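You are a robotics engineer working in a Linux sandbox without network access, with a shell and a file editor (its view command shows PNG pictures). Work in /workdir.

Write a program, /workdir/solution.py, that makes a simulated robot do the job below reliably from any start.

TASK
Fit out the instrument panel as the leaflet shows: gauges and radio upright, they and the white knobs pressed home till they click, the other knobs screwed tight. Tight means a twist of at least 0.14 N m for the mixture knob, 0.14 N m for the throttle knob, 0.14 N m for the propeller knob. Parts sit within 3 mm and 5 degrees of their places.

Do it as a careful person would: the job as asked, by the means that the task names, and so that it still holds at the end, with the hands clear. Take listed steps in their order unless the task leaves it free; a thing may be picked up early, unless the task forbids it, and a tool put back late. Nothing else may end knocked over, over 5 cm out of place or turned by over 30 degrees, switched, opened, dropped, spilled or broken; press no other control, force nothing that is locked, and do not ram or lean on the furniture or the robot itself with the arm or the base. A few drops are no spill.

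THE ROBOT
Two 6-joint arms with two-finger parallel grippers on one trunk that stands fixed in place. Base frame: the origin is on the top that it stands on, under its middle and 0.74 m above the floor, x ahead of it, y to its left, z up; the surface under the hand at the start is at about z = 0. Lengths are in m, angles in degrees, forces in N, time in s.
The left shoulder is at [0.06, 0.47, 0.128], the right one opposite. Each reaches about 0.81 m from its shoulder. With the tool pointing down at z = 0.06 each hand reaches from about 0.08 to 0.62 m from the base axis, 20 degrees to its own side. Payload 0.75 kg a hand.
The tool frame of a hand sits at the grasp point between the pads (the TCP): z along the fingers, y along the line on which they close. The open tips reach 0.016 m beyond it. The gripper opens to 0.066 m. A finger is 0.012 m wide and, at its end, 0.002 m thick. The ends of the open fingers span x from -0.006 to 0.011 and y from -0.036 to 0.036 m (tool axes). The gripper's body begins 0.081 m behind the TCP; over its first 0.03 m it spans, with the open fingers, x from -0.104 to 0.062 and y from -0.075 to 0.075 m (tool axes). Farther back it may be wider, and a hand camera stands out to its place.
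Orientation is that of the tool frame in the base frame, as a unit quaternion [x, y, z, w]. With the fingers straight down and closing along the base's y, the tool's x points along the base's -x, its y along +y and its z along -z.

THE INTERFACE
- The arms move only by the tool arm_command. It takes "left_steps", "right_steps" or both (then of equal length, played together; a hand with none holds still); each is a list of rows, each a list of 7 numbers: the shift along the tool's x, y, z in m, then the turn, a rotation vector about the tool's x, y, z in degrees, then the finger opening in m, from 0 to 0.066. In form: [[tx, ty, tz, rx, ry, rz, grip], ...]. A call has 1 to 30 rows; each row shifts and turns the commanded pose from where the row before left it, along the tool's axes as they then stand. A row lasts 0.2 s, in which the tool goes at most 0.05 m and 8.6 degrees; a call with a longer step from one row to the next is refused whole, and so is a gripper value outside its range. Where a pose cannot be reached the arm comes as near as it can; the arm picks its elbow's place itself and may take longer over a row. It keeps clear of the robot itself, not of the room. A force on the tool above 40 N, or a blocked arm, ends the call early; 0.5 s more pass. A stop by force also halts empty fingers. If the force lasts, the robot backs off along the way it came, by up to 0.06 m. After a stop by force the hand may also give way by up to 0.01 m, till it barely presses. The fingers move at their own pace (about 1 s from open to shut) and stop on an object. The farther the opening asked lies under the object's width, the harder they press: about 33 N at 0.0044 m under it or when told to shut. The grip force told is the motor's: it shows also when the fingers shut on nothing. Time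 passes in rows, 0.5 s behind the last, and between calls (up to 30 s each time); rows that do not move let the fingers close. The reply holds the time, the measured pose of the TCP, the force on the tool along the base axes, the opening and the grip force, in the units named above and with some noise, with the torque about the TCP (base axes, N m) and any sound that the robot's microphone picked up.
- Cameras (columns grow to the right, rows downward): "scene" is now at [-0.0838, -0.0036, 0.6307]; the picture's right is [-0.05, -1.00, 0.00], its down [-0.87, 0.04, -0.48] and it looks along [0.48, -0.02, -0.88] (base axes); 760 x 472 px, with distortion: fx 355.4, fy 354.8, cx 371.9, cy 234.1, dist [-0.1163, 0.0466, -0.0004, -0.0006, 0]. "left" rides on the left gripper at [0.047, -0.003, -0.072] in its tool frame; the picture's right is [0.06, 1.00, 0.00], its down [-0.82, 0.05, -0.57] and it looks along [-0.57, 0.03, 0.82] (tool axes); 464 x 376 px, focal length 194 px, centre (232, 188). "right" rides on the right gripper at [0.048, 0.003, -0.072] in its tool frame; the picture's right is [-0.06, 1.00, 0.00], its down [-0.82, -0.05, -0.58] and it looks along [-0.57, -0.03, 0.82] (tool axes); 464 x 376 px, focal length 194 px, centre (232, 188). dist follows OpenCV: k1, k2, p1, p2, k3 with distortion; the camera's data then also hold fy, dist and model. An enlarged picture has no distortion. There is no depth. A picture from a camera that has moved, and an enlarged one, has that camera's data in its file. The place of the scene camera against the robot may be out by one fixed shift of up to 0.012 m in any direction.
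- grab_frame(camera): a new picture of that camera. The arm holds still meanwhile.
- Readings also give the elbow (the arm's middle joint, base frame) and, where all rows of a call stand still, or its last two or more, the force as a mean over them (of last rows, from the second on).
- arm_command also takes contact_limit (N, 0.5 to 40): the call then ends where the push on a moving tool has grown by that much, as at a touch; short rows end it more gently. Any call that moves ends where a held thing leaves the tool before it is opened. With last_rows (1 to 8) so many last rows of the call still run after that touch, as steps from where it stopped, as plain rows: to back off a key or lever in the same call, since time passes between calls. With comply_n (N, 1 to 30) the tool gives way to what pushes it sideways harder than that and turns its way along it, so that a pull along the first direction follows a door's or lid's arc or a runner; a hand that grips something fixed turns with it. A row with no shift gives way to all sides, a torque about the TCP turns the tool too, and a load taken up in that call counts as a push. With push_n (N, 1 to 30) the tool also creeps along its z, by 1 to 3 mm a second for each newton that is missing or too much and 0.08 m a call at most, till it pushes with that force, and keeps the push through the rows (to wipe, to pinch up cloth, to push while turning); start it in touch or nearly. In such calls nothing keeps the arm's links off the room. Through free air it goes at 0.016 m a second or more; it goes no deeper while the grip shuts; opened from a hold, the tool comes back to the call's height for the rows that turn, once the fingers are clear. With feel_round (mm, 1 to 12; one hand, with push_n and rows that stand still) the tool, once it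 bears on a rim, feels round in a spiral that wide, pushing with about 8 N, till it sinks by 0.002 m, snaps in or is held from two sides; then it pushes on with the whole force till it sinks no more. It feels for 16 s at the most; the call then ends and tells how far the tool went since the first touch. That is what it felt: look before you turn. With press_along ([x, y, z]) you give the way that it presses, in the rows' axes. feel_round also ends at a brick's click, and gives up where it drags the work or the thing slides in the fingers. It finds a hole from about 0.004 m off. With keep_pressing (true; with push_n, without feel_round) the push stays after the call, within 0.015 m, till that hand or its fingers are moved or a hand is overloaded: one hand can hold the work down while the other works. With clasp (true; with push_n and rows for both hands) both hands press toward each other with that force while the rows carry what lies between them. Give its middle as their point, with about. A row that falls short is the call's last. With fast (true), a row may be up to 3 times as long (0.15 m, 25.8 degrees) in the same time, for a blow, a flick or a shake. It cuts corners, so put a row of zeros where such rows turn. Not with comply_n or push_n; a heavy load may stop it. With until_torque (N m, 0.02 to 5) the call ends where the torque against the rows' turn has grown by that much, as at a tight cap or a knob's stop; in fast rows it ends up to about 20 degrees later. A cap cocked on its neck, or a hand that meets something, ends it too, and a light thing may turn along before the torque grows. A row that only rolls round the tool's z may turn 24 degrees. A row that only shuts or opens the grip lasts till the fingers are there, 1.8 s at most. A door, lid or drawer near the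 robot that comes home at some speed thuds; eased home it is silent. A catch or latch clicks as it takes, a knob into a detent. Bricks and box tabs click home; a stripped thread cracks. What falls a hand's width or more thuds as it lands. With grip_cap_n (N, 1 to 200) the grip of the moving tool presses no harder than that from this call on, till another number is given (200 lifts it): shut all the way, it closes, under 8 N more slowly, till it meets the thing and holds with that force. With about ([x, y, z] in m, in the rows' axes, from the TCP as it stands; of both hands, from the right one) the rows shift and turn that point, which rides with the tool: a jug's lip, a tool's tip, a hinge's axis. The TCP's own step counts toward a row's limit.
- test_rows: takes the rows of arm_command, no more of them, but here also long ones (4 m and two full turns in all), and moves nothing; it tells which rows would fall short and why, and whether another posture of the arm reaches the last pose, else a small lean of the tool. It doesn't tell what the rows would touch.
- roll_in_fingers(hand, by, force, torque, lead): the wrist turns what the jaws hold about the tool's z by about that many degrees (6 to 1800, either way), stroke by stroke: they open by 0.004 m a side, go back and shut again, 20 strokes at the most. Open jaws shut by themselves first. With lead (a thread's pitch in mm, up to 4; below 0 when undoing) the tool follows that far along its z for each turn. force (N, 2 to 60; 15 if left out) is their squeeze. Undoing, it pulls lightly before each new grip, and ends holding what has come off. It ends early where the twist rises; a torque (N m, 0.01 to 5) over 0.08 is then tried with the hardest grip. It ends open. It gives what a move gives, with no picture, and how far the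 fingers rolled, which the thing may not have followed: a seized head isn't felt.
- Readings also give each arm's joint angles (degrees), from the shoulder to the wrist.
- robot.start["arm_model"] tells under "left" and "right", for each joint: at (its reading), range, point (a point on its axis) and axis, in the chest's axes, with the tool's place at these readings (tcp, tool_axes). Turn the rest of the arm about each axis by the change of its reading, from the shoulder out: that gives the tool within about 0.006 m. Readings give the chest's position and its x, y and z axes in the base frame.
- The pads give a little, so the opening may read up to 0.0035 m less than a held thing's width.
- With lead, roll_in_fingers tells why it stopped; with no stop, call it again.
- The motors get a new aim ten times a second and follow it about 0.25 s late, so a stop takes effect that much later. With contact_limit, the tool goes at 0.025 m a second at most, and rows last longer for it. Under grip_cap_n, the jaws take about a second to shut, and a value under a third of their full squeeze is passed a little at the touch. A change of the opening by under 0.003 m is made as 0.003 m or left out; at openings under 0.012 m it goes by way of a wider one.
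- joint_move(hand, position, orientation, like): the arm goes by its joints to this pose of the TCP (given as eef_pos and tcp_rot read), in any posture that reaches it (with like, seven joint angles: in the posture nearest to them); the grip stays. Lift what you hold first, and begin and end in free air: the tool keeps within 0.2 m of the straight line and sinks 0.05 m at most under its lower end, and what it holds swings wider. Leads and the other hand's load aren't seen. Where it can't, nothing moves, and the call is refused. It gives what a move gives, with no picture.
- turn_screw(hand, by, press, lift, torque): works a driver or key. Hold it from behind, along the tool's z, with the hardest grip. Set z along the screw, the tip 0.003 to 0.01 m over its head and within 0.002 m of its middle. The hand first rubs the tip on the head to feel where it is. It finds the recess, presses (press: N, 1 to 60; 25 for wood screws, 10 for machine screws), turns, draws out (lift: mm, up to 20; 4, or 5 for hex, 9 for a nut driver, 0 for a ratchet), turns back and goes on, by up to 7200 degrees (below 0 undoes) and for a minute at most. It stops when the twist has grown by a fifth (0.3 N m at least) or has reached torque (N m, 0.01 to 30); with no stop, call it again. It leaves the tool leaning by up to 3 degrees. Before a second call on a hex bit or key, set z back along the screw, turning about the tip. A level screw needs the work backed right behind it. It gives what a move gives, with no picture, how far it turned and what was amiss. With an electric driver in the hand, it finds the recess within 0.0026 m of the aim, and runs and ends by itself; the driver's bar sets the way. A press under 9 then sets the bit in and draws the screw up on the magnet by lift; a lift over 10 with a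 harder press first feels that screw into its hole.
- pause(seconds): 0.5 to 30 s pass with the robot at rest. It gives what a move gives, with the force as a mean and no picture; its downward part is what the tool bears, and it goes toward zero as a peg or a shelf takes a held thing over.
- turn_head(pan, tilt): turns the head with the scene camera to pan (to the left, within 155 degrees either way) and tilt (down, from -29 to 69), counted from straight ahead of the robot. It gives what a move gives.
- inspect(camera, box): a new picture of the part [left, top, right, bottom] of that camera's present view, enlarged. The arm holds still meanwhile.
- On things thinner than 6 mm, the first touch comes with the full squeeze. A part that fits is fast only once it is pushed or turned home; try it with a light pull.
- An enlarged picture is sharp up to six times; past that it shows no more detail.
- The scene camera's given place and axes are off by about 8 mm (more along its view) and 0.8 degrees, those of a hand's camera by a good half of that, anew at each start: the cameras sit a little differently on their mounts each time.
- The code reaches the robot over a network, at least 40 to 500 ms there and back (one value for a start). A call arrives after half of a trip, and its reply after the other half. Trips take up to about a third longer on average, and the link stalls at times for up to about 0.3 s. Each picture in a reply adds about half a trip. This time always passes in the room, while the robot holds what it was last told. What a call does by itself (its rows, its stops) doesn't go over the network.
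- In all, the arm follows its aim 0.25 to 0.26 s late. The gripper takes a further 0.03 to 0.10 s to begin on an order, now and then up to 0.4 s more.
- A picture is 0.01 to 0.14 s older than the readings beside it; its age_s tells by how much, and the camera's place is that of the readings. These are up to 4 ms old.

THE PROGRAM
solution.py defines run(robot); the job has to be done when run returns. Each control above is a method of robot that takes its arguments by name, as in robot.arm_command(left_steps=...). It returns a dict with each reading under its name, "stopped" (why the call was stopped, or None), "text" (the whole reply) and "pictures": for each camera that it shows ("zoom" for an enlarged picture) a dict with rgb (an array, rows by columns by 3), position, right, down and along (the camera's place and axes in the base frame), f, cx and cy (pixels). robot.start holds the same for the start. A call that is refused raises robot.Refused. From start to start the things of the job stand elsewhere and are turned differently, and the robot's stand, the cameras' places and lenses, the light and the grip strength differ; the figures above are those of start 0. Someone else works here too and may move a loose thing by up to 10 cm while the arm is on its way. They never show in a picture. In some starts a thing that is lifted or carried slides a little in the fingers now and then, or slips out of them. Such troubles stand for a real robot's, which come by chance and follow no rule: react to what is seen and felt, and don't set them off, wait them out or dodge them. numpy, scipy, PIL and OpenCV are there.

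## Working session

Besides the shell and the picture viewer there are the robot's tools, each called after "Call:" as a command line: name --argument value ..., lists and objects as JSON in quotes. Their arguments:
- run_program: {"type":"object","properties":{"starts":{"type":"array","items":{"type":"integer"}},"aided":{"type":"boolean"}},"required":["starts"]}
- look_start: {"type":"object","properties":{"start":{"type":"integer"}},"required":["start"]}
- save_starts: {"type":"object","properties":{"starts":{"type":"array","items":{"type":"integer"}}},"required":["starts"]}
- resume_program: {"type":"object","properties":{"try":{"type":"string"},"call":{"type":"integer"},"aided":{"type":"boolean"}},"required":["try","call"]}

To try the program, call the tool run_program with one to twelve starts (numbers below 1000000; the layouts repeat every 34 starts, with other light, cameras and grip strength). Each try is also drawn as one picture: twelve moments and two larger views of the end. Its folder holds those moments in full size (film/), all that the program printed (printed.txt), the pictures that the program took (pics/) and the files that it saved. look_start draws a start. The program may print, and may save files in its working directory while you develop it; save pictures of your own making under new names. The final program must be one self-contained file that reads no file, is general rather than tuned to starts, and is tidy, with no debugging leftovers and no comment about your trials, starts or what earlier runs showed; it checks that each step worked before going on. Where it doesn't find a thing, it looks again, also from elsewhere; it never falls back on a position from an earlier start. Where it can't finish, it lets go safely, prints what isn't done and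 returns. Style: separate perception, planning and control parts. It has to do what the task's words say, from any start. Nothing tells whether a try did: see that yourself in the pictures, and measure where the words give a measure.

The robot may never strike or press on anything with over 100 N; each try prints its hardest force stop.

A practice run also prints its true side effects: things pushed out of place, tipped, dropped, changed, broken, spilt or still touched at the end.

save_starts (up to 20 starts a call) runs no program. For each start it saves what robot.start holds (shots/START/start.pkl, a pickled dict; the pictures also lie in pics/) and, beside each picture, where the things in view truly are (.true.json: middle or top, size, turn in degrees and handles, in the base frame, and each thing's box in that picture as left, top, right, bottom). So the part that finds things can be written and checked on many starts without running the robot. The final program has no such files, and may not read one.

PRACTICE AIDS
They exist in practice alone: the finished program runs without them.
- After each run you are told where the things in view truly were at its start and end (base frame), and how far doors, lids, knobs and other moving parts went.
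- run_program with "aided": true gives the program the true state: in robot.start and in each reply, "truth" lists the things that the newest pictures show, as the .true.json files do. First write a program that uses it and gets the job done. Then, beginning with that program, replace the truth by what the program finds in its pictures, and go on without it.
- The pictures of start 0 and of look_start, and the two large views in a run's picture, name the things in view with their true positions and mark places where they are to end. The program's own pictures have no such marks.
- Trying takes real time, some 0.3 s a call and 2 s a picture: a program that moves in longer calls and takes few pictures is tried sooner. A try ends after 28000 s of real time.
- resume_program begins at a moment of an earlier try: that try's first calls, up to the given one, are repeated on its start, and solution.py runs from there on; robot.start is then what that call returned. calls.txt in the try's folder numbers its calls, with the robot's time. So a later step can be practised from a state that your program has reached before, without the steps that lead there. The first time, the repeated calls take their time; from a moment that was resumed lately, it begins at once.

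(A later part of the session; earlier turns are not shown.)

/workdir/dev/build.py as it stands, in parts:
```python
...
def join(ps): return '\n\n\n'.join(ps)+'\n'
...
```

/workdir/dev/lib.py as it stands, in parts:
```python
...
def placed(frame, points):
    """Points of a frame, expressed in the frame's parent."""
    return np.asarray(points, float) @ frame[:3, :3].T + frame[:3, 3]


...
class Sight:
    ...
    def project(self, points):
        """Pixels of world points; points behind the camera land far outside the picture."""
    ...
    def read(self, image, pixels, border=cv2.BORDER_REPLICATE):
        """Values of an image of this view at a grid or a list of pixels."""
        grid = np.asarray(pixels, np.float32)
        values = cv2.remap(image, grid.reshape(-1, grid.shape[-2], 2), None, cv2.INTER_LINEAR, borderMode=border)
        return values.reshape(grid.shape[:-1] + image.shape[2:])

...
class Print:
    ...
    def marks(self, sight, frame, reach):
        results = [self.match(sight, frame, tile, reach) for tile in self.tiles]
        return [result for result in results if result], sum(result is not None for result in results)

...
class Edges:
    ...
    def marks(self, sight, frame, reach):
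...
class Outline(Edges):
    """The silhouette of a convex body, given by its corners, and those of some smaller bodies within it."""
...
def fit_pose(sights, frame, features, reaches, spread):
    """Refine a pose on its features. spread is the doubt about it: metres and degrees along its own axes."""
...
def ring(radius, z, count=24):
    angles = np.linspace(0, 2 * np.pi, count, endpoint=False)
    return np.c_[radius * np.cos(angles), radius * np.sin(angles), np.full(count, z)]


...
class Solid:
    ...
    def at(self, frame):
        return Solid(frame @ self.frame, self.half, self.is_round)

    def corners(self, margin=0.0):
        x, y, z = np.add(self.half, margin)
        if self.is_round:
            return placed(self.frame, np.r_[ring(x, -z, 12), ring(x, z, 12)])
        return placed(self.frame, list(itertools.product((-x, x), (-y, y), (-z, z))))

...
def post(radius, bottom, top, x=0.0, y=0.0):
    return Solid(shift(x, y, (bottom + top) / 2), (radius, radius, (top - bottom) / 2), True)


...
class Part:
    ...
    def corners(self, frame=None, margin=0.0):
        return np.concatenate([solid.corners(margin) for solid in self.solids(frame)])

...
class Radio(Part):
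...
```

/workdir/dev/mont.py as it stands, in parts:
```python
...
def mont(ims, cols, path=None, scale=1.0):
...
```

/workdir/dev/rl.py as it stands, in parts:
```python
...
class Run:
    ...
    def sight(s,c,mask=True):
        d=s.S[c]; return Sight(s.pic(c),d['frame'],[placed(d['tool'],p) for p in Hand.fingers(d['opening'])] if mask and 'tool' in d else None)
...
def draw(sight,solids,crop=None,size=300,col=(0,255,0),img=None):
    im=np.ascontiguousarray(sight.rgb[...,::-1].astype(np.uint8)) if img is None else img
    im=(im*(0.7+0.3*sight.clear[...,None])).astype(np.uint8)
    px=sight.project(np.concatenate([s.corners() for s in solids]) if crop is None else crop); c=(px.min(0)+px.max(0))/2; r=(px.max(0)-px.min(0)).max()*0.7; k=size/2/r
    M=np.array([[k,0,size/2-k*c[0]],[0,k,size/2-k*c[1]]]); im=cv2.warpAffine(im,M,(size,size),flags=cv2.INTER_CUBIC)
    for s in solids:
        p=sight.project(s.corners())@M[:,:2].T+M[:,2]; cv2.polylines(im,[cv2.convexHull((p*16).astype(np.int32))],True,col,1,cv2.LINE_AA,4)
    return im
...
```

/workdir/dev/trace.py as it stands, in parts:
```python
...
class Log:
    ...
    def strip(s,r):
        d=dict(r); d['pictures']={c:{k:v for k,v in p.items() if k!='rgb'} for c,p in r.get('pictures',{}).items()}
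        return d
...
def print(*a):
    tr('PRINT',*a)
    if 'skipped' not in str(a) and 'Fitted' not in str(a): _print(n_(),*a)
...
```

```bash
cd /workdir; awk '/PART climb/{f=1} f{print} /PART volume/{exit}' runs/024_start26/trace.txt | grep -v -E "found|travel left|  panel|grip 0|carry_over|pick_up|let_go|line_up" | cut -c1-135 | sed 's/  */ /g' | sed -n '1,175p'
```

```text
 36 PART climb gauge call 36 t=86 real 89
 36 LEG climb gauge left tilt -24 w 0.054 merit 23 (267 329 30.1 y-54 l0.0) -> (300 -83 62.5 y-89 l0.0) home
 37 travel right (270 -500 300.0 y0 l0.0) [-0.0 -1.0 0.4 -0.1 0.5 0.1]
 39 measure climb gauge 12.0/12.0 (269 330 30.7 y-54 l0.1) moved [1.9 1.1 0.7 0.0 -0.1 -0.2]
 41 measure climb gauge 12.0/12.0 (269 330 30.1 y-54 l0.1) moved [-0.0 0.0 -0.6 0.0 0.0 -0.0]
 43 settle [0.0 -0.1 -1.6 0.4 -0.2 -0.0]
 45 measure climb gauge 10.0/10.0 (269 329 30.8 y-54 l0.2) moved [0.1 0.0 0.8 -0.1 -0.1 0.2]
 47 measure climb gauge 10.0/10.0 (268 329 87.8 y-55 l0.2) moved [-0.1 0.0 0.6 0.2 -0.0 -0.0]
 49 measure climb gauge 10.0/10.0 (300 -83 99.2 y-89 l0.8) moved [0.2 -0.8 0.1 0.1 -0.0 -0.1]
 55 settle [0.5 -0.1 0.5 0.2 0.2 0.0]
 56 measure climb gauge 10.0/10.0 (301 -84 85.6 y-89 l0.3) moved [-0.0 -0.2 0.1 0.0 -0.0 -0.0]
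 56 snaps_in
 58 measure climb gauge 10.0/10.0 (300 -84 78.5 y-89 l0.5) moved [-0.1 -0.3 -0.3 -0.0 0.1 -0.1]
 58 over home [0.4 -0.5 16.0 -0.5 -0.3 -0.1]
 59 ! None stopped in row 3 (left hand): it sank and bears again, or is held from two sides
 59 felt [-0.0004, 0.0003, -0.0156]
 60 measure climb gauge 10.0/10.0 (300 -83 63.3 y-89 l1.0) moved [-0.0 0.1 0.2 0.2 -0.0 -0.1]
 60 over home [0.1 0.2 0.8 -0.7 -0.7 0.3]
 61 measure climb gauge 10.0/10.0 (300 -83 63.4 y-89 l1.0) moved [0.1 -0.0 0.1 -0.0 -0.0 0.0]
 61 over home [0.2 0.2 0.9 -0.8 -0.7 0.4]
 63 press 10 [ 4. -12. 2.] (300 -79 75.6 y-90 l23.9)
 64 press 17 [ 4. -20. 7.] (299 -79 75.7 y-90 l23.6)
 65 ! None stopped in row 1 (left hand): the force on the tool passed its limit at 40 N 
 65 press 24 [-5. 9. -4.] (299 -79 73.7 y-91 l23.3)
 66 measure climb gauge 10.0/10.0 (299 -83 67.5 y-89 l1.5) moved [0.0 -0.8 0.5 -1.1 0.3 0.5]
 66 over home [-0.6 0.4 5.0 -0.4 -1.4 0.1]
 68 measure climb gauge 10.0/10.0 (303 -81 111.0 y-89 l2.8) moved [0.2 0.3 1.5 0.2 0.0 -0.1]
 74 settle [0.2 0.4 -0.1 -1.3 -0.8 -0.2]
 75 measure climb gauge 10.0/10.0 (300 -83 85.2 y-89 l1.5) moved [-0.1 0.1 0.1 0.1 -0.0 0.1]
 80 settle [-0.5 1.0 -2.9 -1.1 -0.7 0.1]
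 81 measure climb gauge 10.0/10.0 (300 -82 82.0 y-89 l1.2) moved [0.1 0.3 -0.2 0.1 -0.0 -0.1]
 81 snaps_in
 83 measure climb gauge 10.0/10.0 (299 -83 74.5 y-89 l1.9) moved [-0.1 0.1 -0.1 0.1 0.0 0.0]
 83 over home [-0.7 0.7 12.0 -1.5 -1.1 -0.0]
 85 measure climb gauge 10.0/10.0 (300 -83 69.7 y-89 l2.2) moved [-0.1 -0.1 -0.2 0.0 0.0 0.1]
 85 over home [-0.5 0.5 7.2 -1.7 -1.3 0.4]
 87 press 10 [ 8. -22. 7.] (300 -79 78.0 y-90 l23.4)
 88 press 17 [ 7. -24. 9.] (299 -79 77.5 y-91 l23.1)
 89 ! None stopped in row 1 (left hand): the force on the tool passed its limit at 40 N 
 89 press 24 [-1. 3. -1.] (299 -79 77.0 y-91 l23.0)
 90 measure climb gauge 10.0/10.0 (300 -83 70.8 y-89 l1.2) moved [0.2 0.1 0.3 -0.6 0.1 -0.1]
 90 over home [-0.5 0.5 8.3 -0.6 -1.0 -0.1]
 92 measure climb gauge 10.0/10.0 (304 -83 109.8 y-89 l2.6) moved [-0.0 -0.1 0.6 -0.2 -0.1 -0.0]
 98 settle [-0.5 0.9 -1.7 -0.9 -0.2 -0.1]
 99 measure climb gauge 10.0/10.0 (300 -83 83.6 y-89 l0.9) moved [-0.1 0.3 0.1 0.1 -0.1 0.1]
 104 settle [0.8 -0.1 1.3 -1.0 -0.4 0.4]
 105 measure climb gauge 10.0/10.0 (301 -85 87.1 y-89 l1.2) moved [0.2 -0.4 0.7 -0.1 -0.1 -0.0]
 105 snaps_in
 107 measure climb gauge 10.0/10.0 (301 -87 80.8 y-89 l2.5) moved [-0.2 -0.0 0.2 -0.1 0.0 -0.1]
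 107 over home [0.6 -2.3 18.3 -2.2 -1.2 0.0]
 108 ! None stopped in row 3 (left hand): it sank and bears again, or is held from two sides
 108 felt [-0.0011, 0.0044, -0.0074]
 109 measure climb gauge 10.0/10.0 (300 -81 74.9 y-90 l17.9) moved [-0.2 1.4 1.2 -12.6 0.4 -1.5]
 109 over home [-0.5 3.2 12.4 -17.9 -1.2 -0.3]
 111 measure climb gauge 10.0/10.0 (298 -82 105.0 y-90 l18.8) moved [-0.2 -0.1 0.3 -0.1 0.1 0.0]
 111 give_up
 112 put_aside
 120 PRINT Trouble: the climb gauge has swung in the fingers
 120 survey
 129 LEG climb gauge right tilt 0 w 0.054 merit 27 (119 -82 30.0 y-0 l0.0) -> (300 -83 62.5 y-89 l0.0) home
 130 travel right (119 -79 99.0 y90 l0.0) [0.1 0.1 0.7 0.2 0.5 -0.3]
 131 measure climb gauge 12.0/12.0 (119 -81 29.9 y-0 l0.0) moved [-0.3 1.0 -0.1 0.0 -0.0 0.0]
 133 measure climb gauge 12.0/12.0 (119 -81 29.8 y-0 l0.1) moved [0.0 -0.2 -0.0 0.0 -0.0 0.0]
 136 settle [0.0 0.7 0.2 -0.4 0.0 0.1]
 138 measure climb gauge 11.0/11.0 (118 -81 29.8 y-0 l0.2) moved [-0.1 0.1 -0.1 0.1 -0.0 0.0]
 140 measure climb gauge 11.0/11.0 (118 -83 89.8 y-0 l0.3) moved [-0.3 0.1 0.2 -0.0 0.0 -0.1]
 141 travel right (304 -83 110.4 y1 l0.5) [4.2 -2.4 -2.5 -0.6 0.2 -0.2]
 142 measure climb gauge 11.0/11.0 (304 -86 97.8 y-89 l0.5) moved [-0.5 -0.0 -0.8 0.1 0.1 -0.0]
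 147 settle [-0.2 0.8 0.5 -0.6 0.1 0.4]
 148 measure climb gauge 11.0/11.0 (299 -83 85.6 y-89 l0.5) moved [-0.3 -0.2 0.1 0.1 0.0 0.1]
 148 snaps_in
 150 measure climb gauge 11.0/11.0 (300 -83 73.9 y-89 l0.6) moved [-0.0 -0.2 0.1 -0.1 -0.2 -0.0]
 150 over home [0.3 -0.2 11.4 0.3 -0.5 0.1]
 152 measure climb gauge 11.0/11.0 (300 -84 68.8 y-89 l1.0) moved [-0.4 -0.1 -0.2 0.0 -0.0 0.1]
 152 over home [-0.1 -0.3 6.3 0.7 -0.8 0.1]
 154 ! snap None
 154 press 10 [ 5. 11. 21.] (304 -84 71.3 y1 l1.7)
 158 check_seat
 160 measure climb gauge 12.0/12.0 (300 -84 62.3 y-89 l0.2) moved [0.2 -0.1 -0.3 -0.2 -0.0 -0.2]
 160 seat [0.2 -0.1 -0.3 -0.2 -0.0 -0.2]
 160 PRINT Fitted the climb gauge
 160 PART radio call 160 t=253 real 268
 160 LEG radio right tilt 32 w 0.006 merit 26 (356 -496 18.2 y51 l80.5) -> (356 -496 36.0 y0 l0.0) 
 161 travel right (394 -474 87.8 y141 l48.5) [0.8 1.1 0.8 -0.1 0.2 0.3]
 162 measure radio 14.9/19.7 (356 -498 17.7 y51 l80.1) moved [-0.8 -2.1 -0.5 -0.4 -0.3 0.3]
 164 measure radio 10.8/17.5 (356 -498 17.5 y51 l80.0) moved [-0.0 0.0 -0.3 0.0 -0.0 0.0]
 167 settle [-0.3 0.0 0.1 0.4 0.2 0.3]
 169 measure radio 5.9/8.8 (352 -495 16.3 y51 l57.8) moved [-4.2 3.0 -1.3 -13.9 -17.4 0.2]
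 171 measure radio 2.2/6.2 (349 -491 81.8 y-129 l86.7) moved [-6.1 4.9 4.4 -132.8 107.8 -55.5]
 171 give_up
 172 ! None stopped in row 1 (right hand): the held thing left the tool
 172 put_aside
 175 travel right (394 -474 77.8 y141 l48.5) [-1.5 -1.3 0.8 -0.2 -0.0 0.6]
 180 PRINT Trouble: the radio is not where the hand expects it
 180 survey
 181 travel right (270 -500 300.0 y0 l0.0) [-0.6 -0.2 -2.1 -0.2 0.6 0.2]
 189 LEG radio right tilt 0 w 0.034 merit 27 (347 -472 34.9 y49 l0.0) -> (223 -8 61.0 y-89 l0.0) home
 190 travel right (345 -474 105.4 y-131 l0.0) [0.2 -0.5 -0.7 -0.3 0.2 0.4]
 191 measure radio 18.6/19.0 (346 -474 35.3 y49 l0.1) moved [-0.9 -1.8 0.4 -0.1 0.1 -0.0]
 193 measure radio 19.0/19.0 (346 -474 35.4 y49 l0.2) moved [-0.0 0.1 0.0 -0.1 0.1 0.0]
 197 settle [1.0 0.3 1.0 -0.3 0.5 0.4]
 199 measure radio 17.5/17.6 (347 -473 35.6 y49 l0.5) moved [0.4 0.3 -0.0 -0.3 -0.4 0.1]
 201 measure radio 17.5/17.7 (345 -474 94.3 y49 l0.8) moved [0.1 -0.1 0.7 0.1 0.0 0.0]
 202 ! thud stopped in row 9 (right hand): the held thing left the tool
 202 give_up
 202 put_aside
 206 travel right (380 -385 97.7 y-180 l0.8) [-1.0 2.0 0.0 0.1 0.1 0.1]
 211 PRINT Trouble: the right arm was stopped: stopped in row 9 (right hand): the held thing left the tool; the commanded pose is now t
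 211 survey
 212 travel right (270 -500 300.0 y0 l0.0) [1.3 2.6 1.2 0.1 0.1 0.2]
 220 LEG radio right tilt 32 w 0.006 merit 20 (415 -409 18.7 y87 l80.5) -> (415 -409 36.0 y0 l0.0) 
 221 travel right (433 -370 88.7 y178 l48.5) [-1.3 1.8 -0.0 0.1 -0.5 0.1]
 222 measure radio 15.0/19.7 (416 -412 17.1 y87 l80.1) moved [0.2 -2.5 -1.6 -0.5 -0.4 -0.2]
 224 measure radio 13.0/17.5 (415 -412 17.3 y87 l80.1) moved [-0.2 -0.2 0.2 -0.1 -0.1 0.1]
 227 settle [-0.1 -0.1 0.4 -0.1 0.4 0.5]
 229 measure radio 6.6/10.4 (411 -412 15.4 y87 l55.9) moved [-5.0 0.0 -1.8 -1.0 -24.1 0.2]
 231 measure radio 8.9/9.7 (414 -413 79.0 y88 l74.7) moved [2.2 -0.3 2.2 1.2 18.9 0.8]
 231 put_down
 232 travel right (456 -404 106.2 y89 l26.5) [-0.2 -0.3 -2.4 -0.1 -0.0 -0.1]
 233 measure radio 9.6/9.6 (415 -410 83.9 y-0 l5.7) moved [-0.1 -0.5 0.3 5.8 -0.2 0.1]
 235 measure radio 9.5/9.5 (414 -410 43.6 y-0 l0.9) moved [-0.2 0.1 -0.4 0.6 -0.1 0.1]
 240 LEG radio right tilt 12 w 0.034 merit 24 (415 -409 36.0 y0 l0.0) -> (223 -8 61.0 y-89 l0.0) home
 241 travel right (422 -409 105.5 y0 l12.0) [-0.5 -0.2 -0.7 -0.3 0.0 0.1]
 242 measure radio 19.0/19.0 (413 -409 34.7 y0 l0.0) moved [-2.0 -0.3 -1.3 -0.0 0.0 0.5]
 244 measure radio 19.0/19.0 (413 -410 34.7 y0 l0.1) moved [-0.1 -0.2 0.0 -0.0 0.0 0.0]
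 247 settle [-0.3 0.4 -1.6 -0.4 0.3 0.5]
 249 measure radio 17.6/17.6 (413 -410 35.0 y1 l0.0) moved [0.5 0.2 0.0 0.1 -0.3 0.0]
 251 measure radio 17.6/17.6 (415 -412 95.2 y1 l0.3) moved [-0.3 0.0 0.7 -0.1 0.0 0.0]
 252 travel right (223 -13 114.9 y-89 l12.6) [-1.9 1.6 -0.6 -0.5 0.1 0.1]
 253 measure radio 17.2/17.7 (221 -6 98.3 y-89 l1.4) moved [-0.6 0.7 -8.0 1.8 0.3 0.4]
 256 settle [-0.1 -0.2 -0.9 -0.1 -0.2 0.0]
 257 measure radio 16.3/17.8 (223 -8 90.5 y-89 l0.2) moved [-0.2 0.0 -0.0 -0.0 0.0 0.0]
 257 snaps_in
 259 measure radio 16.3/17.8 (223 -8 84.7 y-89 l1.4) moved [-0.1 -0.1 0.1 1.2 0.1 0.1]
 259 over home [0.4 0.2 23.3 1.3 -0.4 0.0]
 260 ! None stopped in row 3 (right hand): it sank and bears again, or is held from two sides
 260 felt [0.0001, -0.0031, -0.0079]
 261 measure radio 16.3/17.8 (223 -12 76.0 y-89 l10.6) moved [-0.3 -0.8 0.8 9.5 0.7 0.1]
 261 over home [0.5 -4.5 14.5 10.5 0.0 0.1]
 263 measure radio 17.6/17.8 (223 -14 109.0 y-89 l12.6) moved [-0.3 0.0 0.4 1.2 0.1 0.1]
 263 give_up
 264 put_aside
 267 travel right (120 1 100.7 y90 l1.1) [2.0 -0.4 -0.3 -0.1 -0.3 0.1]
 272 PRINT Trouble: the radio has swung in the fingers
 272 survey
 273 travel right (270 -500 300.0 y0 l0.0) [-0.0 0.9 -0.1 -0.2 0.3 0.1]
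 281 LEG radio left tilt 12 w 0.034 merit 24 (121 -1 35.1 y90 l0.1) -> (223 -8 61.0 y-89 l0.0) home
 283 measure radio 16.4/19.0 (121 -1 34.0 y90 l0.1) moved [0.1 -0.1 -1.1 0.1 0.0 0.0]
 285 measure radio 17.6/19.0 (121 -1 34.4 y90 l0.1) moved [-0.3 0.2 0.4 -0.0 0.0 -0.1]
 289 settle [0.7 -1.4 0.3 0.3 0.1 -0.0]
 291 measure radio 16.5/17.6 (121 -1 34.4 y90 l0.1) moved [0.7 0.1 0.2 -0.0 0.2 0.2]
 293 measure radio 17.6/17.6 (121 -3 92.3 y90 l0.6) moved [-0.4 -0.2 0.3 0.0 0.0 -0.0]
 295 measure radio 17.6/17.6 (228 -8 104.4 y-89 l0.9) moved [-0.0 0.3 -0.7 0.1 0.8 -0.1]
 299 settle [0.5 -0.6 -0.8 0.9 0.3 -0.1]
 300 measure radio 16.5/17.6 (223 -9 90.8 y-89 l0.9) moved [-0.2 -0.1 0.4 0.0 -0.0 0.0]
 300 snaps_in
 302 measure radio 16.0/17.5 (223 -11 84.9 y-89 l2.2) moved [-0.1 -0.1 0.3 -2.2 0.1 -0.1]
 302 over home [0.5 -2.0 23.5 -2.2 0.2 0.1]
 303 ! None stopped in row 3 (left hand): it sank and bears again, or is held from two sides
 303 felt [-0.0001, 0.0005, -0.009]
 304 measure radio 14.9/17.5 (223 -10 74.8 y-90 l14.9) moved [-0.1 0.9 1.1 -12.1 -0.0 -0.4]
 304 over home [0.4 -1.2 13.4 -14.9 -0.2 -0.5]
 306 measure radio 17.2/17.6 (223 -9 106.3 y-90 l15.8) moved [0.0 0.2 0.0 -0.3 0.4 -0.0]
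 306 give_up
 307 put_aside
 315 PRINT Trouble: the radio has swung in the fingers
 315 survey
 324 LEG radio left tilt -12 w 0.034 merit 22 (119 -1 35.9 y90 l0.2) -> (223 -8 61.0 y-89 l0.0) home
 326 measure radio 16.4/18.7 (119 -2 34.8 y90 l0.1) moved [0.2 -0.8 -1.1 -0.0 -0.0 0.2]
 328 measure radio 18.1/19.0 (119 -1 34.5 y90 l0.1) moved [0.3 0.4 -0.3 0.1 -0.0 -0.0]
 332 settle [0.3 -0.4 -0.5 0.3 0.1 -0.1]
 334 measure radio 16.9/17.6 (120 -1 34.8 y90 l0.3) moved [0.5 0.2 0.2 0.0 -0.4 0.1]
 336 measure radio 17.5/17.6 (123 -1 90.7 y91 l0.7) moved [0.1 0.1 0.3 0.1 0.0 0.0]
 337 ! None stopped in row 27 (left hand): the held thing left the tool
 338 give_up
```

```bash
cd /workdir; awk '/PART radio/{f=1} f{print} /PART volume/{exit}' runs/024_start19/trace.txt | grep -v -E "found|travel left|  panel|grip 0|carry_over|pick_up|let_go|line_up" | cut -c1-135 | sed 's/  */ /g' | sed -n '1,40p'; python3 dev/rl.py 024_start26 164 169 171 224 229 231 257 259
```

```text
 63 PART radio call 63 t=125 real 123
 63 LEG radio right tilt 62 w 0.006 merit 17 (460 -162 17.9 y101 l80.5) -> (80 -120 18.2 y30 l80.5) 
 63 give_up
 68 PRINT Trouble: a move of the right arm was refused: row 7 steps farther than a row can; nothing moved
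 68 LEG radio right tilt 62 w 0.006 merit 14 (460 -162 17.9 y101 l80.5) -> (80 -120 18.2 y30 l80.5) 
 69 travel right (476 -199 91.2 y-169 l18.5) [3.1 -3.7 2.7 -0.0 -0.7 -0.3]
 70 measure radio 11.5/19.7 (461 -161 17.0 y101 l80.4) moved [0.9 0.8 -0.9 0.2 -0.1 0.0]
 72 measure radio 9.5/13.8 (461 -161 17.3 y101 l80.4) moved [-0.1 -0.1 0.3 0.1 -0.0 -0.0]
 76 settle [0.0 -0.4 -1.8 -0.1 0.5 -0.1]
 78 measure radio 4.6/7.6 (458 -163 17.7 y103 l51.7) moved [-2.5 -2.1 0.7 2.8 -28.9 2.7]
 80 measure radio 4.7/7.0 (459 -163 78.1 y97 l42.8) moved [-0.5 0.8 -0.7 -3.7 -10.2 -5.1]
 80 put_down
 80 give_up
 81 put_aside
 84 travel right (476 -199 81.2 y-169 l18.5) [0.2 0.3 -1.1 -0.2 -0.1 0.4]
 89 PRINT Trouble: the radio has turned too far in the fingers
 89 survey
 90 travel right (270 -500 300.0 y0 l0.0) [-0.9 -0.1 -1.3 -0.2 0.2 -0.2]
 98 LEG radio right tilt 62 w 0.006 merit 17 (456 -162 17.8 y101 l80.5) -> (80 -120 18.2 y-30 l80.5) 
 99 travel right (472 -200 91.0 y-169 l18.5) [2.4 2.1 -1.2 0.4 -0.2 -0.1]
 100 measure radio 12.3/19.1 (457 -162 17.1 y101 l80.4) moved [0.8 0.5 -0.7 0.2 -0.0 0.0]
 102 measure radio 10.3/13.9 (457 -162 17.2 y101 l80.4) moved [0.2 0.0 0.0 0.1 0.0 -0.0]
 106 settle [0.7 0.8 1.3 0.1 -0.1 -0.4]
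 108 measure radio 6.3/9.1 (450 -162 13.4 y100 l42.7) moved [-7.4 -0.4 -3.8 7.5 -37.0 -1.2]
 110 measure radio 4.8/7.5 (449 -162 70.9 y91 l38.0) moved [-0.8 1.6 -1.2 -3.2 -5.3 -8.1]
 110 put_down
 110 give_up
 111 put_aside
 114 travel right (488 -240 114.2 y-170 l19.7) [-0.2 1.7 -1.5 -0.2 0.4 0.2]
 119 PRINT Trouble: the radio has turned too far in the fingers
 119 survey
 120 travel right (270 -500 300.0 y0 l0.0) [-1.1 0.7 0.1 0.1 0.1 -0.2]
 128 LEG radio right tilt 0 w 0.036 merit 25 (488 -199 19.7 y98 l80.5) -> (400 -400 18.2 y-120 l80.5) 
 129 travel right (467 -199 94.5 y98 l9.5) [-2.0 0.3 -0.0 0.0 -0.1 -0.0]
 130 measure radio 11.4/14.1 (491 -199 16.9 y98 l80.4) moved [3.4 0.0 -2.8 0.0 -0.1 -0.2]
 132 measure radio 11.1/14.1 (491 -199 17.0 y98 l80.4) moved [-0.4 -0.2 0.1 -0.1 -0.0 -0.0]
 133 settle [-0.0 -0.3 -0.6 -0.2 -0.2 -0.1]
 135 measure radio 8.5/11.4 (490 -199 16.5 y98 l80.7) moved [0.0 -0.4 0.5 -0.7 -0.0 -0.1]
 137 measure radio 9.1/11.2 (488 -199 75.6 y99 l79.6) moved [0.5 -0.4 0.9 0.6 -1.3 0.2]
 137 put_down
```

View /workdir/tmp/m.png

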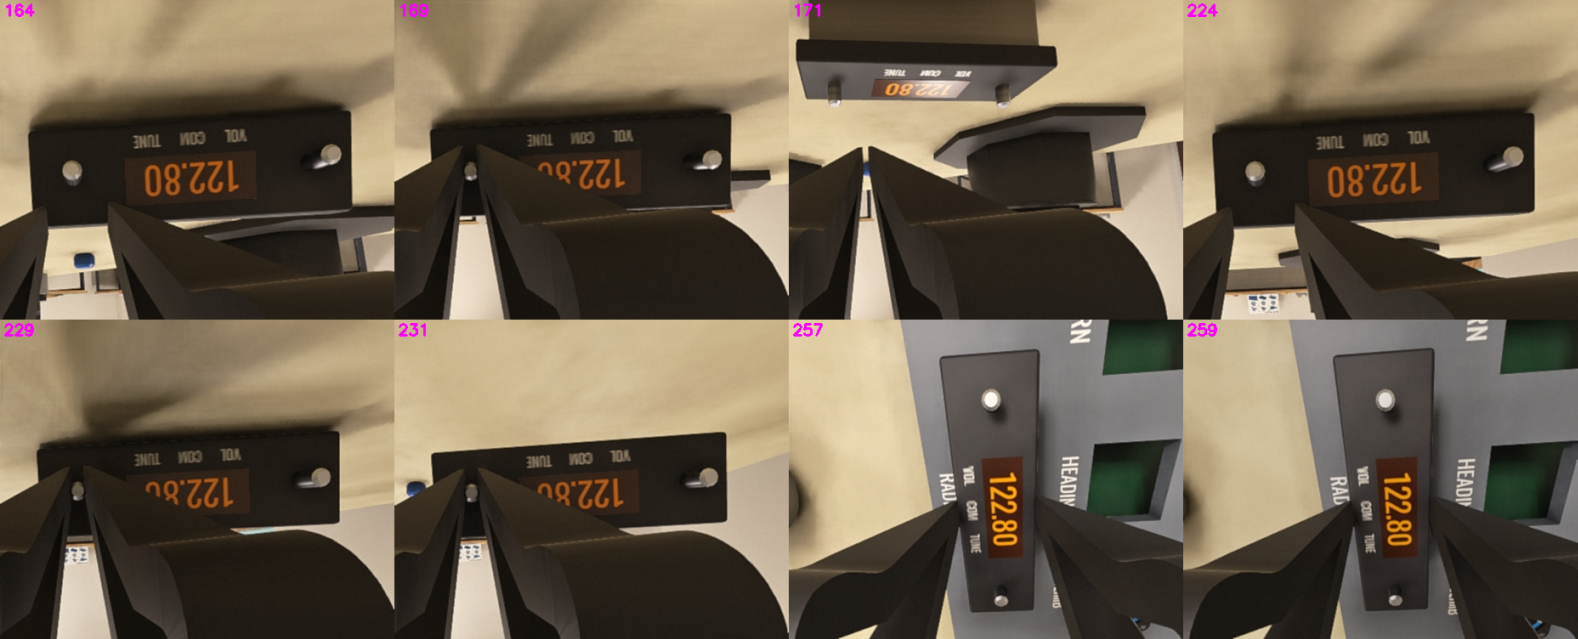

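```bash
cd /workdir; python3 - <<'E'
import glob,re
for d in sorted(glob.glob('runs/02[0-4]*')):
    try: T=open(d+'/trace.txt').read().split('\n')
    except: continue
    cur=None
    for l in T:
        w=l.split()
        if len(w)<2: continue
        if w[1] in('LEG','PART'):
            if cur: print(cur[:260])
            cur=None
            if w[1]=='LEG' and w[2]=='radio' and l.strip().endswith('home'): cur=d[5:]+' '+w[0]+' '+w[3][0]+w[5]
        elif cur:
            if w[1]=='panel': cur+=' P('+' '.join(w[2:5])[1:]+')'
            elif w[1]=='over': cur+=' o('+' '.join(w[3:8])[1:]+')'
            elif w[1]=='felt': cur+=' FELT'
            elif w[1]=='!' and w[2]=='snap': cur+=' SNAP'
            elif w[1]=='measure' and cur.endswith(')') and 'SNAP' in cur: cur+=' seat '+' '.join(w[-6:-3])
E
```

```text
021_start0 271 r0 P(0.0 0.0 0.0) o(-0.3 0.0 20.1 0.9 -0.4) SNAP P(0.0 0.0 0.0) seat [-0.0 0.4 -0.5
021_start1 360 r0 P(0.2 0.0 0.0) o(0.1 -0.6 21.2 0.8 -0.3) SNAP P(-0.3 -0.1 -0.2) seat [0.1 -0.2 -0.6
021_start2 248 l-24 P(-0.2 -0.1 -0.1) o(-0.7 0.2 20.2 -0.6 -1.3) P(0.2 -0.3 -0.1) SNAP P(-0.1 -0.1 -0.2) seat [0.2 -0.7 -1.2
021_start3 436 r0 P(0.0 0.0 0.0) o(-0.6 1.2 19.5 -1.2 -0.5) SNAP P(0.3 0.4 0.1) seat [0.3 -0.0 0.0
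023_start1 315 r0 P(0.1 0.0 0.0) P(-0.1 -0.1 0.2) o(-0.3 -0.9 18.5 0.4 -0.5) SNAP P(-0.1 -0.3 0.1) seat [0.1 -0.2 -0.8
023_start12 251 r-12 P(0.0 0.0 0.0) o(-0.6 0.4 22.9 0.6 -0.2) P(0.0 0.0 0.0) P(0.2 0.2 0.1) P(-0.1 0.4 -0.3) P(0.0 0.0 0.0) P(0.2 -0.1 -0.1) P(0.2 0.3 0.3) P(0.1 0.3 -0.2) P(0.0 0.0 0.0) P(-0.0 0.2 0.1)
023_start19 419 r12 P(-0.1 -0.3 -0.2) P(-0.2 -0.4 -0.0) o(-0.2 -0.4 19.5 0.9 -0.4) P(-0.3 -0.5 -0.1) P(-0.3 -0.5 -0.1) SNAP P(-0.2 -0.7 -0.0) seat [0.2 0.2 -0.9
023_start22 254 l35 P(0.0 0.0 0.0) o(-0.5 0.5 19.0 -0.5 0.0) SNAP P(-0.1 -0.1 0.1) seat [0.2 -0.1 -0.7
023_start26 326 r12 P(-0.5 0.0 -0.0) o(0.2 2.3 22.6 3.9 -0.7) P(-0.2 0.0 -0.1) P(-0.3 0.4 0.4) P(-0.1 0.2 0.3) P(0.0 0.0 0.0) P(0.0 0.0 0.0) P(-0.1 0.1 0.4) P(-0.3 0.4 -0.1) P(0.0 0.0 0.0) P(0.0 0.0 0.0)
023_start3 419 r0
023_start3 444 r0 P(0.2 0.3 -0.0) o(0.2 -0.1 20.9 1.4 -0.1) SNAP P(0.2 0.3 -0.1) seat [0.2 0.1 0.1
023_start5 324 r-12 P(0.0 0.0 0.0) o(-0.0 0.8 22.2 0.6 -0.1) P(0.0 0.0 0.0) P(-0.4 -0.3 0.2) SNAP P(-0.1 -0.1 0.1) seat [0.3 -0.1 -0.7
023_start9 292 r0 P(0.0 0.3 0.1) o(0.2 -0.2 22.2 2.3 -0.1) SNAP P(0.2 0.4 -0.2) seat [0.2 0.2 0.4
024_start19 165 r0 P(-0.3 -0.8 0.1) o(-0.3 -0.0 20.0 0.0 -0.2) o(-0.1 -0.3 13.7 0.7 -0.4) SNAP P(-0.5 -0.4 0.0) seat [0.1 0.2 -0.6
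024_start26 189 r0
024_start26 240 r12 P(-0.2 0.6 0.3) o(0.4 0.2 23.3 1.3 -0.4) FELT o(0.5 -4.5 14.5 10.5 0.0)
024_start26 281 l12 P(-0.0 -0.0 0.4) o(0.5 -2.0 23.5 -2.2 0.2) FELT o(0.4 -1.2 13.4 -14.9 -0.2)
024_start26 324 l-12
```

```bash
cd /workdir/dev; cat > t_shaft.py <<'E'
from rl import *
r=Radio(); data=[]
for name in ['024_start26','024_start19','023_start12','023_start1','023_start22','023_start9']:
    R=Run(name)
    for c,d in R.S.items():
        for n,f0,f1 in d.get('fits',[]):
            if n=='radio' and 'tool' in d and f1 is not None: data.append((name,c,R.sight(c),f1))
print(len(data))
good=[]
for name,c,S,f in data:
    fit=fit_pose([S],f,r.features,(0.001,0.001),r.loose_doubt)
    if fit.share>0.85 and fit.agreeing>12: good.append((name,c,S,fit.frame))
print(len(good))
for rad in (0.002,0.0023,0.0026,0.003):
  for z in (0.0093,0.010):
    F=[Outline(np.ones(3)/3,20,ring(rad,z,16)+(x,0,0)) for x in r.SHAFTS]
    out=[]
    for name,c,S,f in good[::2]:
        for ft in F:
            m,n=ft.marks(S,f,0.001)
            if n>8 and m:
                P,px,W=map(np.array,zip(*m)); e=np.einsum('nij,nj->ni',W,S.project(placed(f,P))-px); e=np.linalg.norm(e,axis=1)
                out.append((len(m)/n,(e<4).sum()/n,np.median(e)))
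    print(rad,z,len(out),np.mean(out,0).round(2))
ims=[draw(S,[post(0.003,0.0099,0.010,0.04).at(f)],size=160,crop=post(0.006,0,0.010,0.04).at(f).corners()) for name,c,S,f in good[::max(1,len(good)//16)][:16]]
mont(ims,8,'/workdir/tmp/m.png',1)
E
python3 t_shaft.py
```

```text
130
76
0.002 0.0093 73 [0.5  0.26 5.12]
0.002 0.01 76 [0.48 0.35 4.24]
0.0023 0.0093 76 [0.53 0.23 4.89]
0.0023 0.01 75 [0.52 0.31 4.16]
0.0026 0.0093 76 [0.72 0.41 4.09]
0.0026 0.01 76 [0.7  0.29 4.09]
0.003 0.0093 76 [0.96 0.95 1.  ]
0.003 0.01 76 [0.95 0.78 2.37]
```

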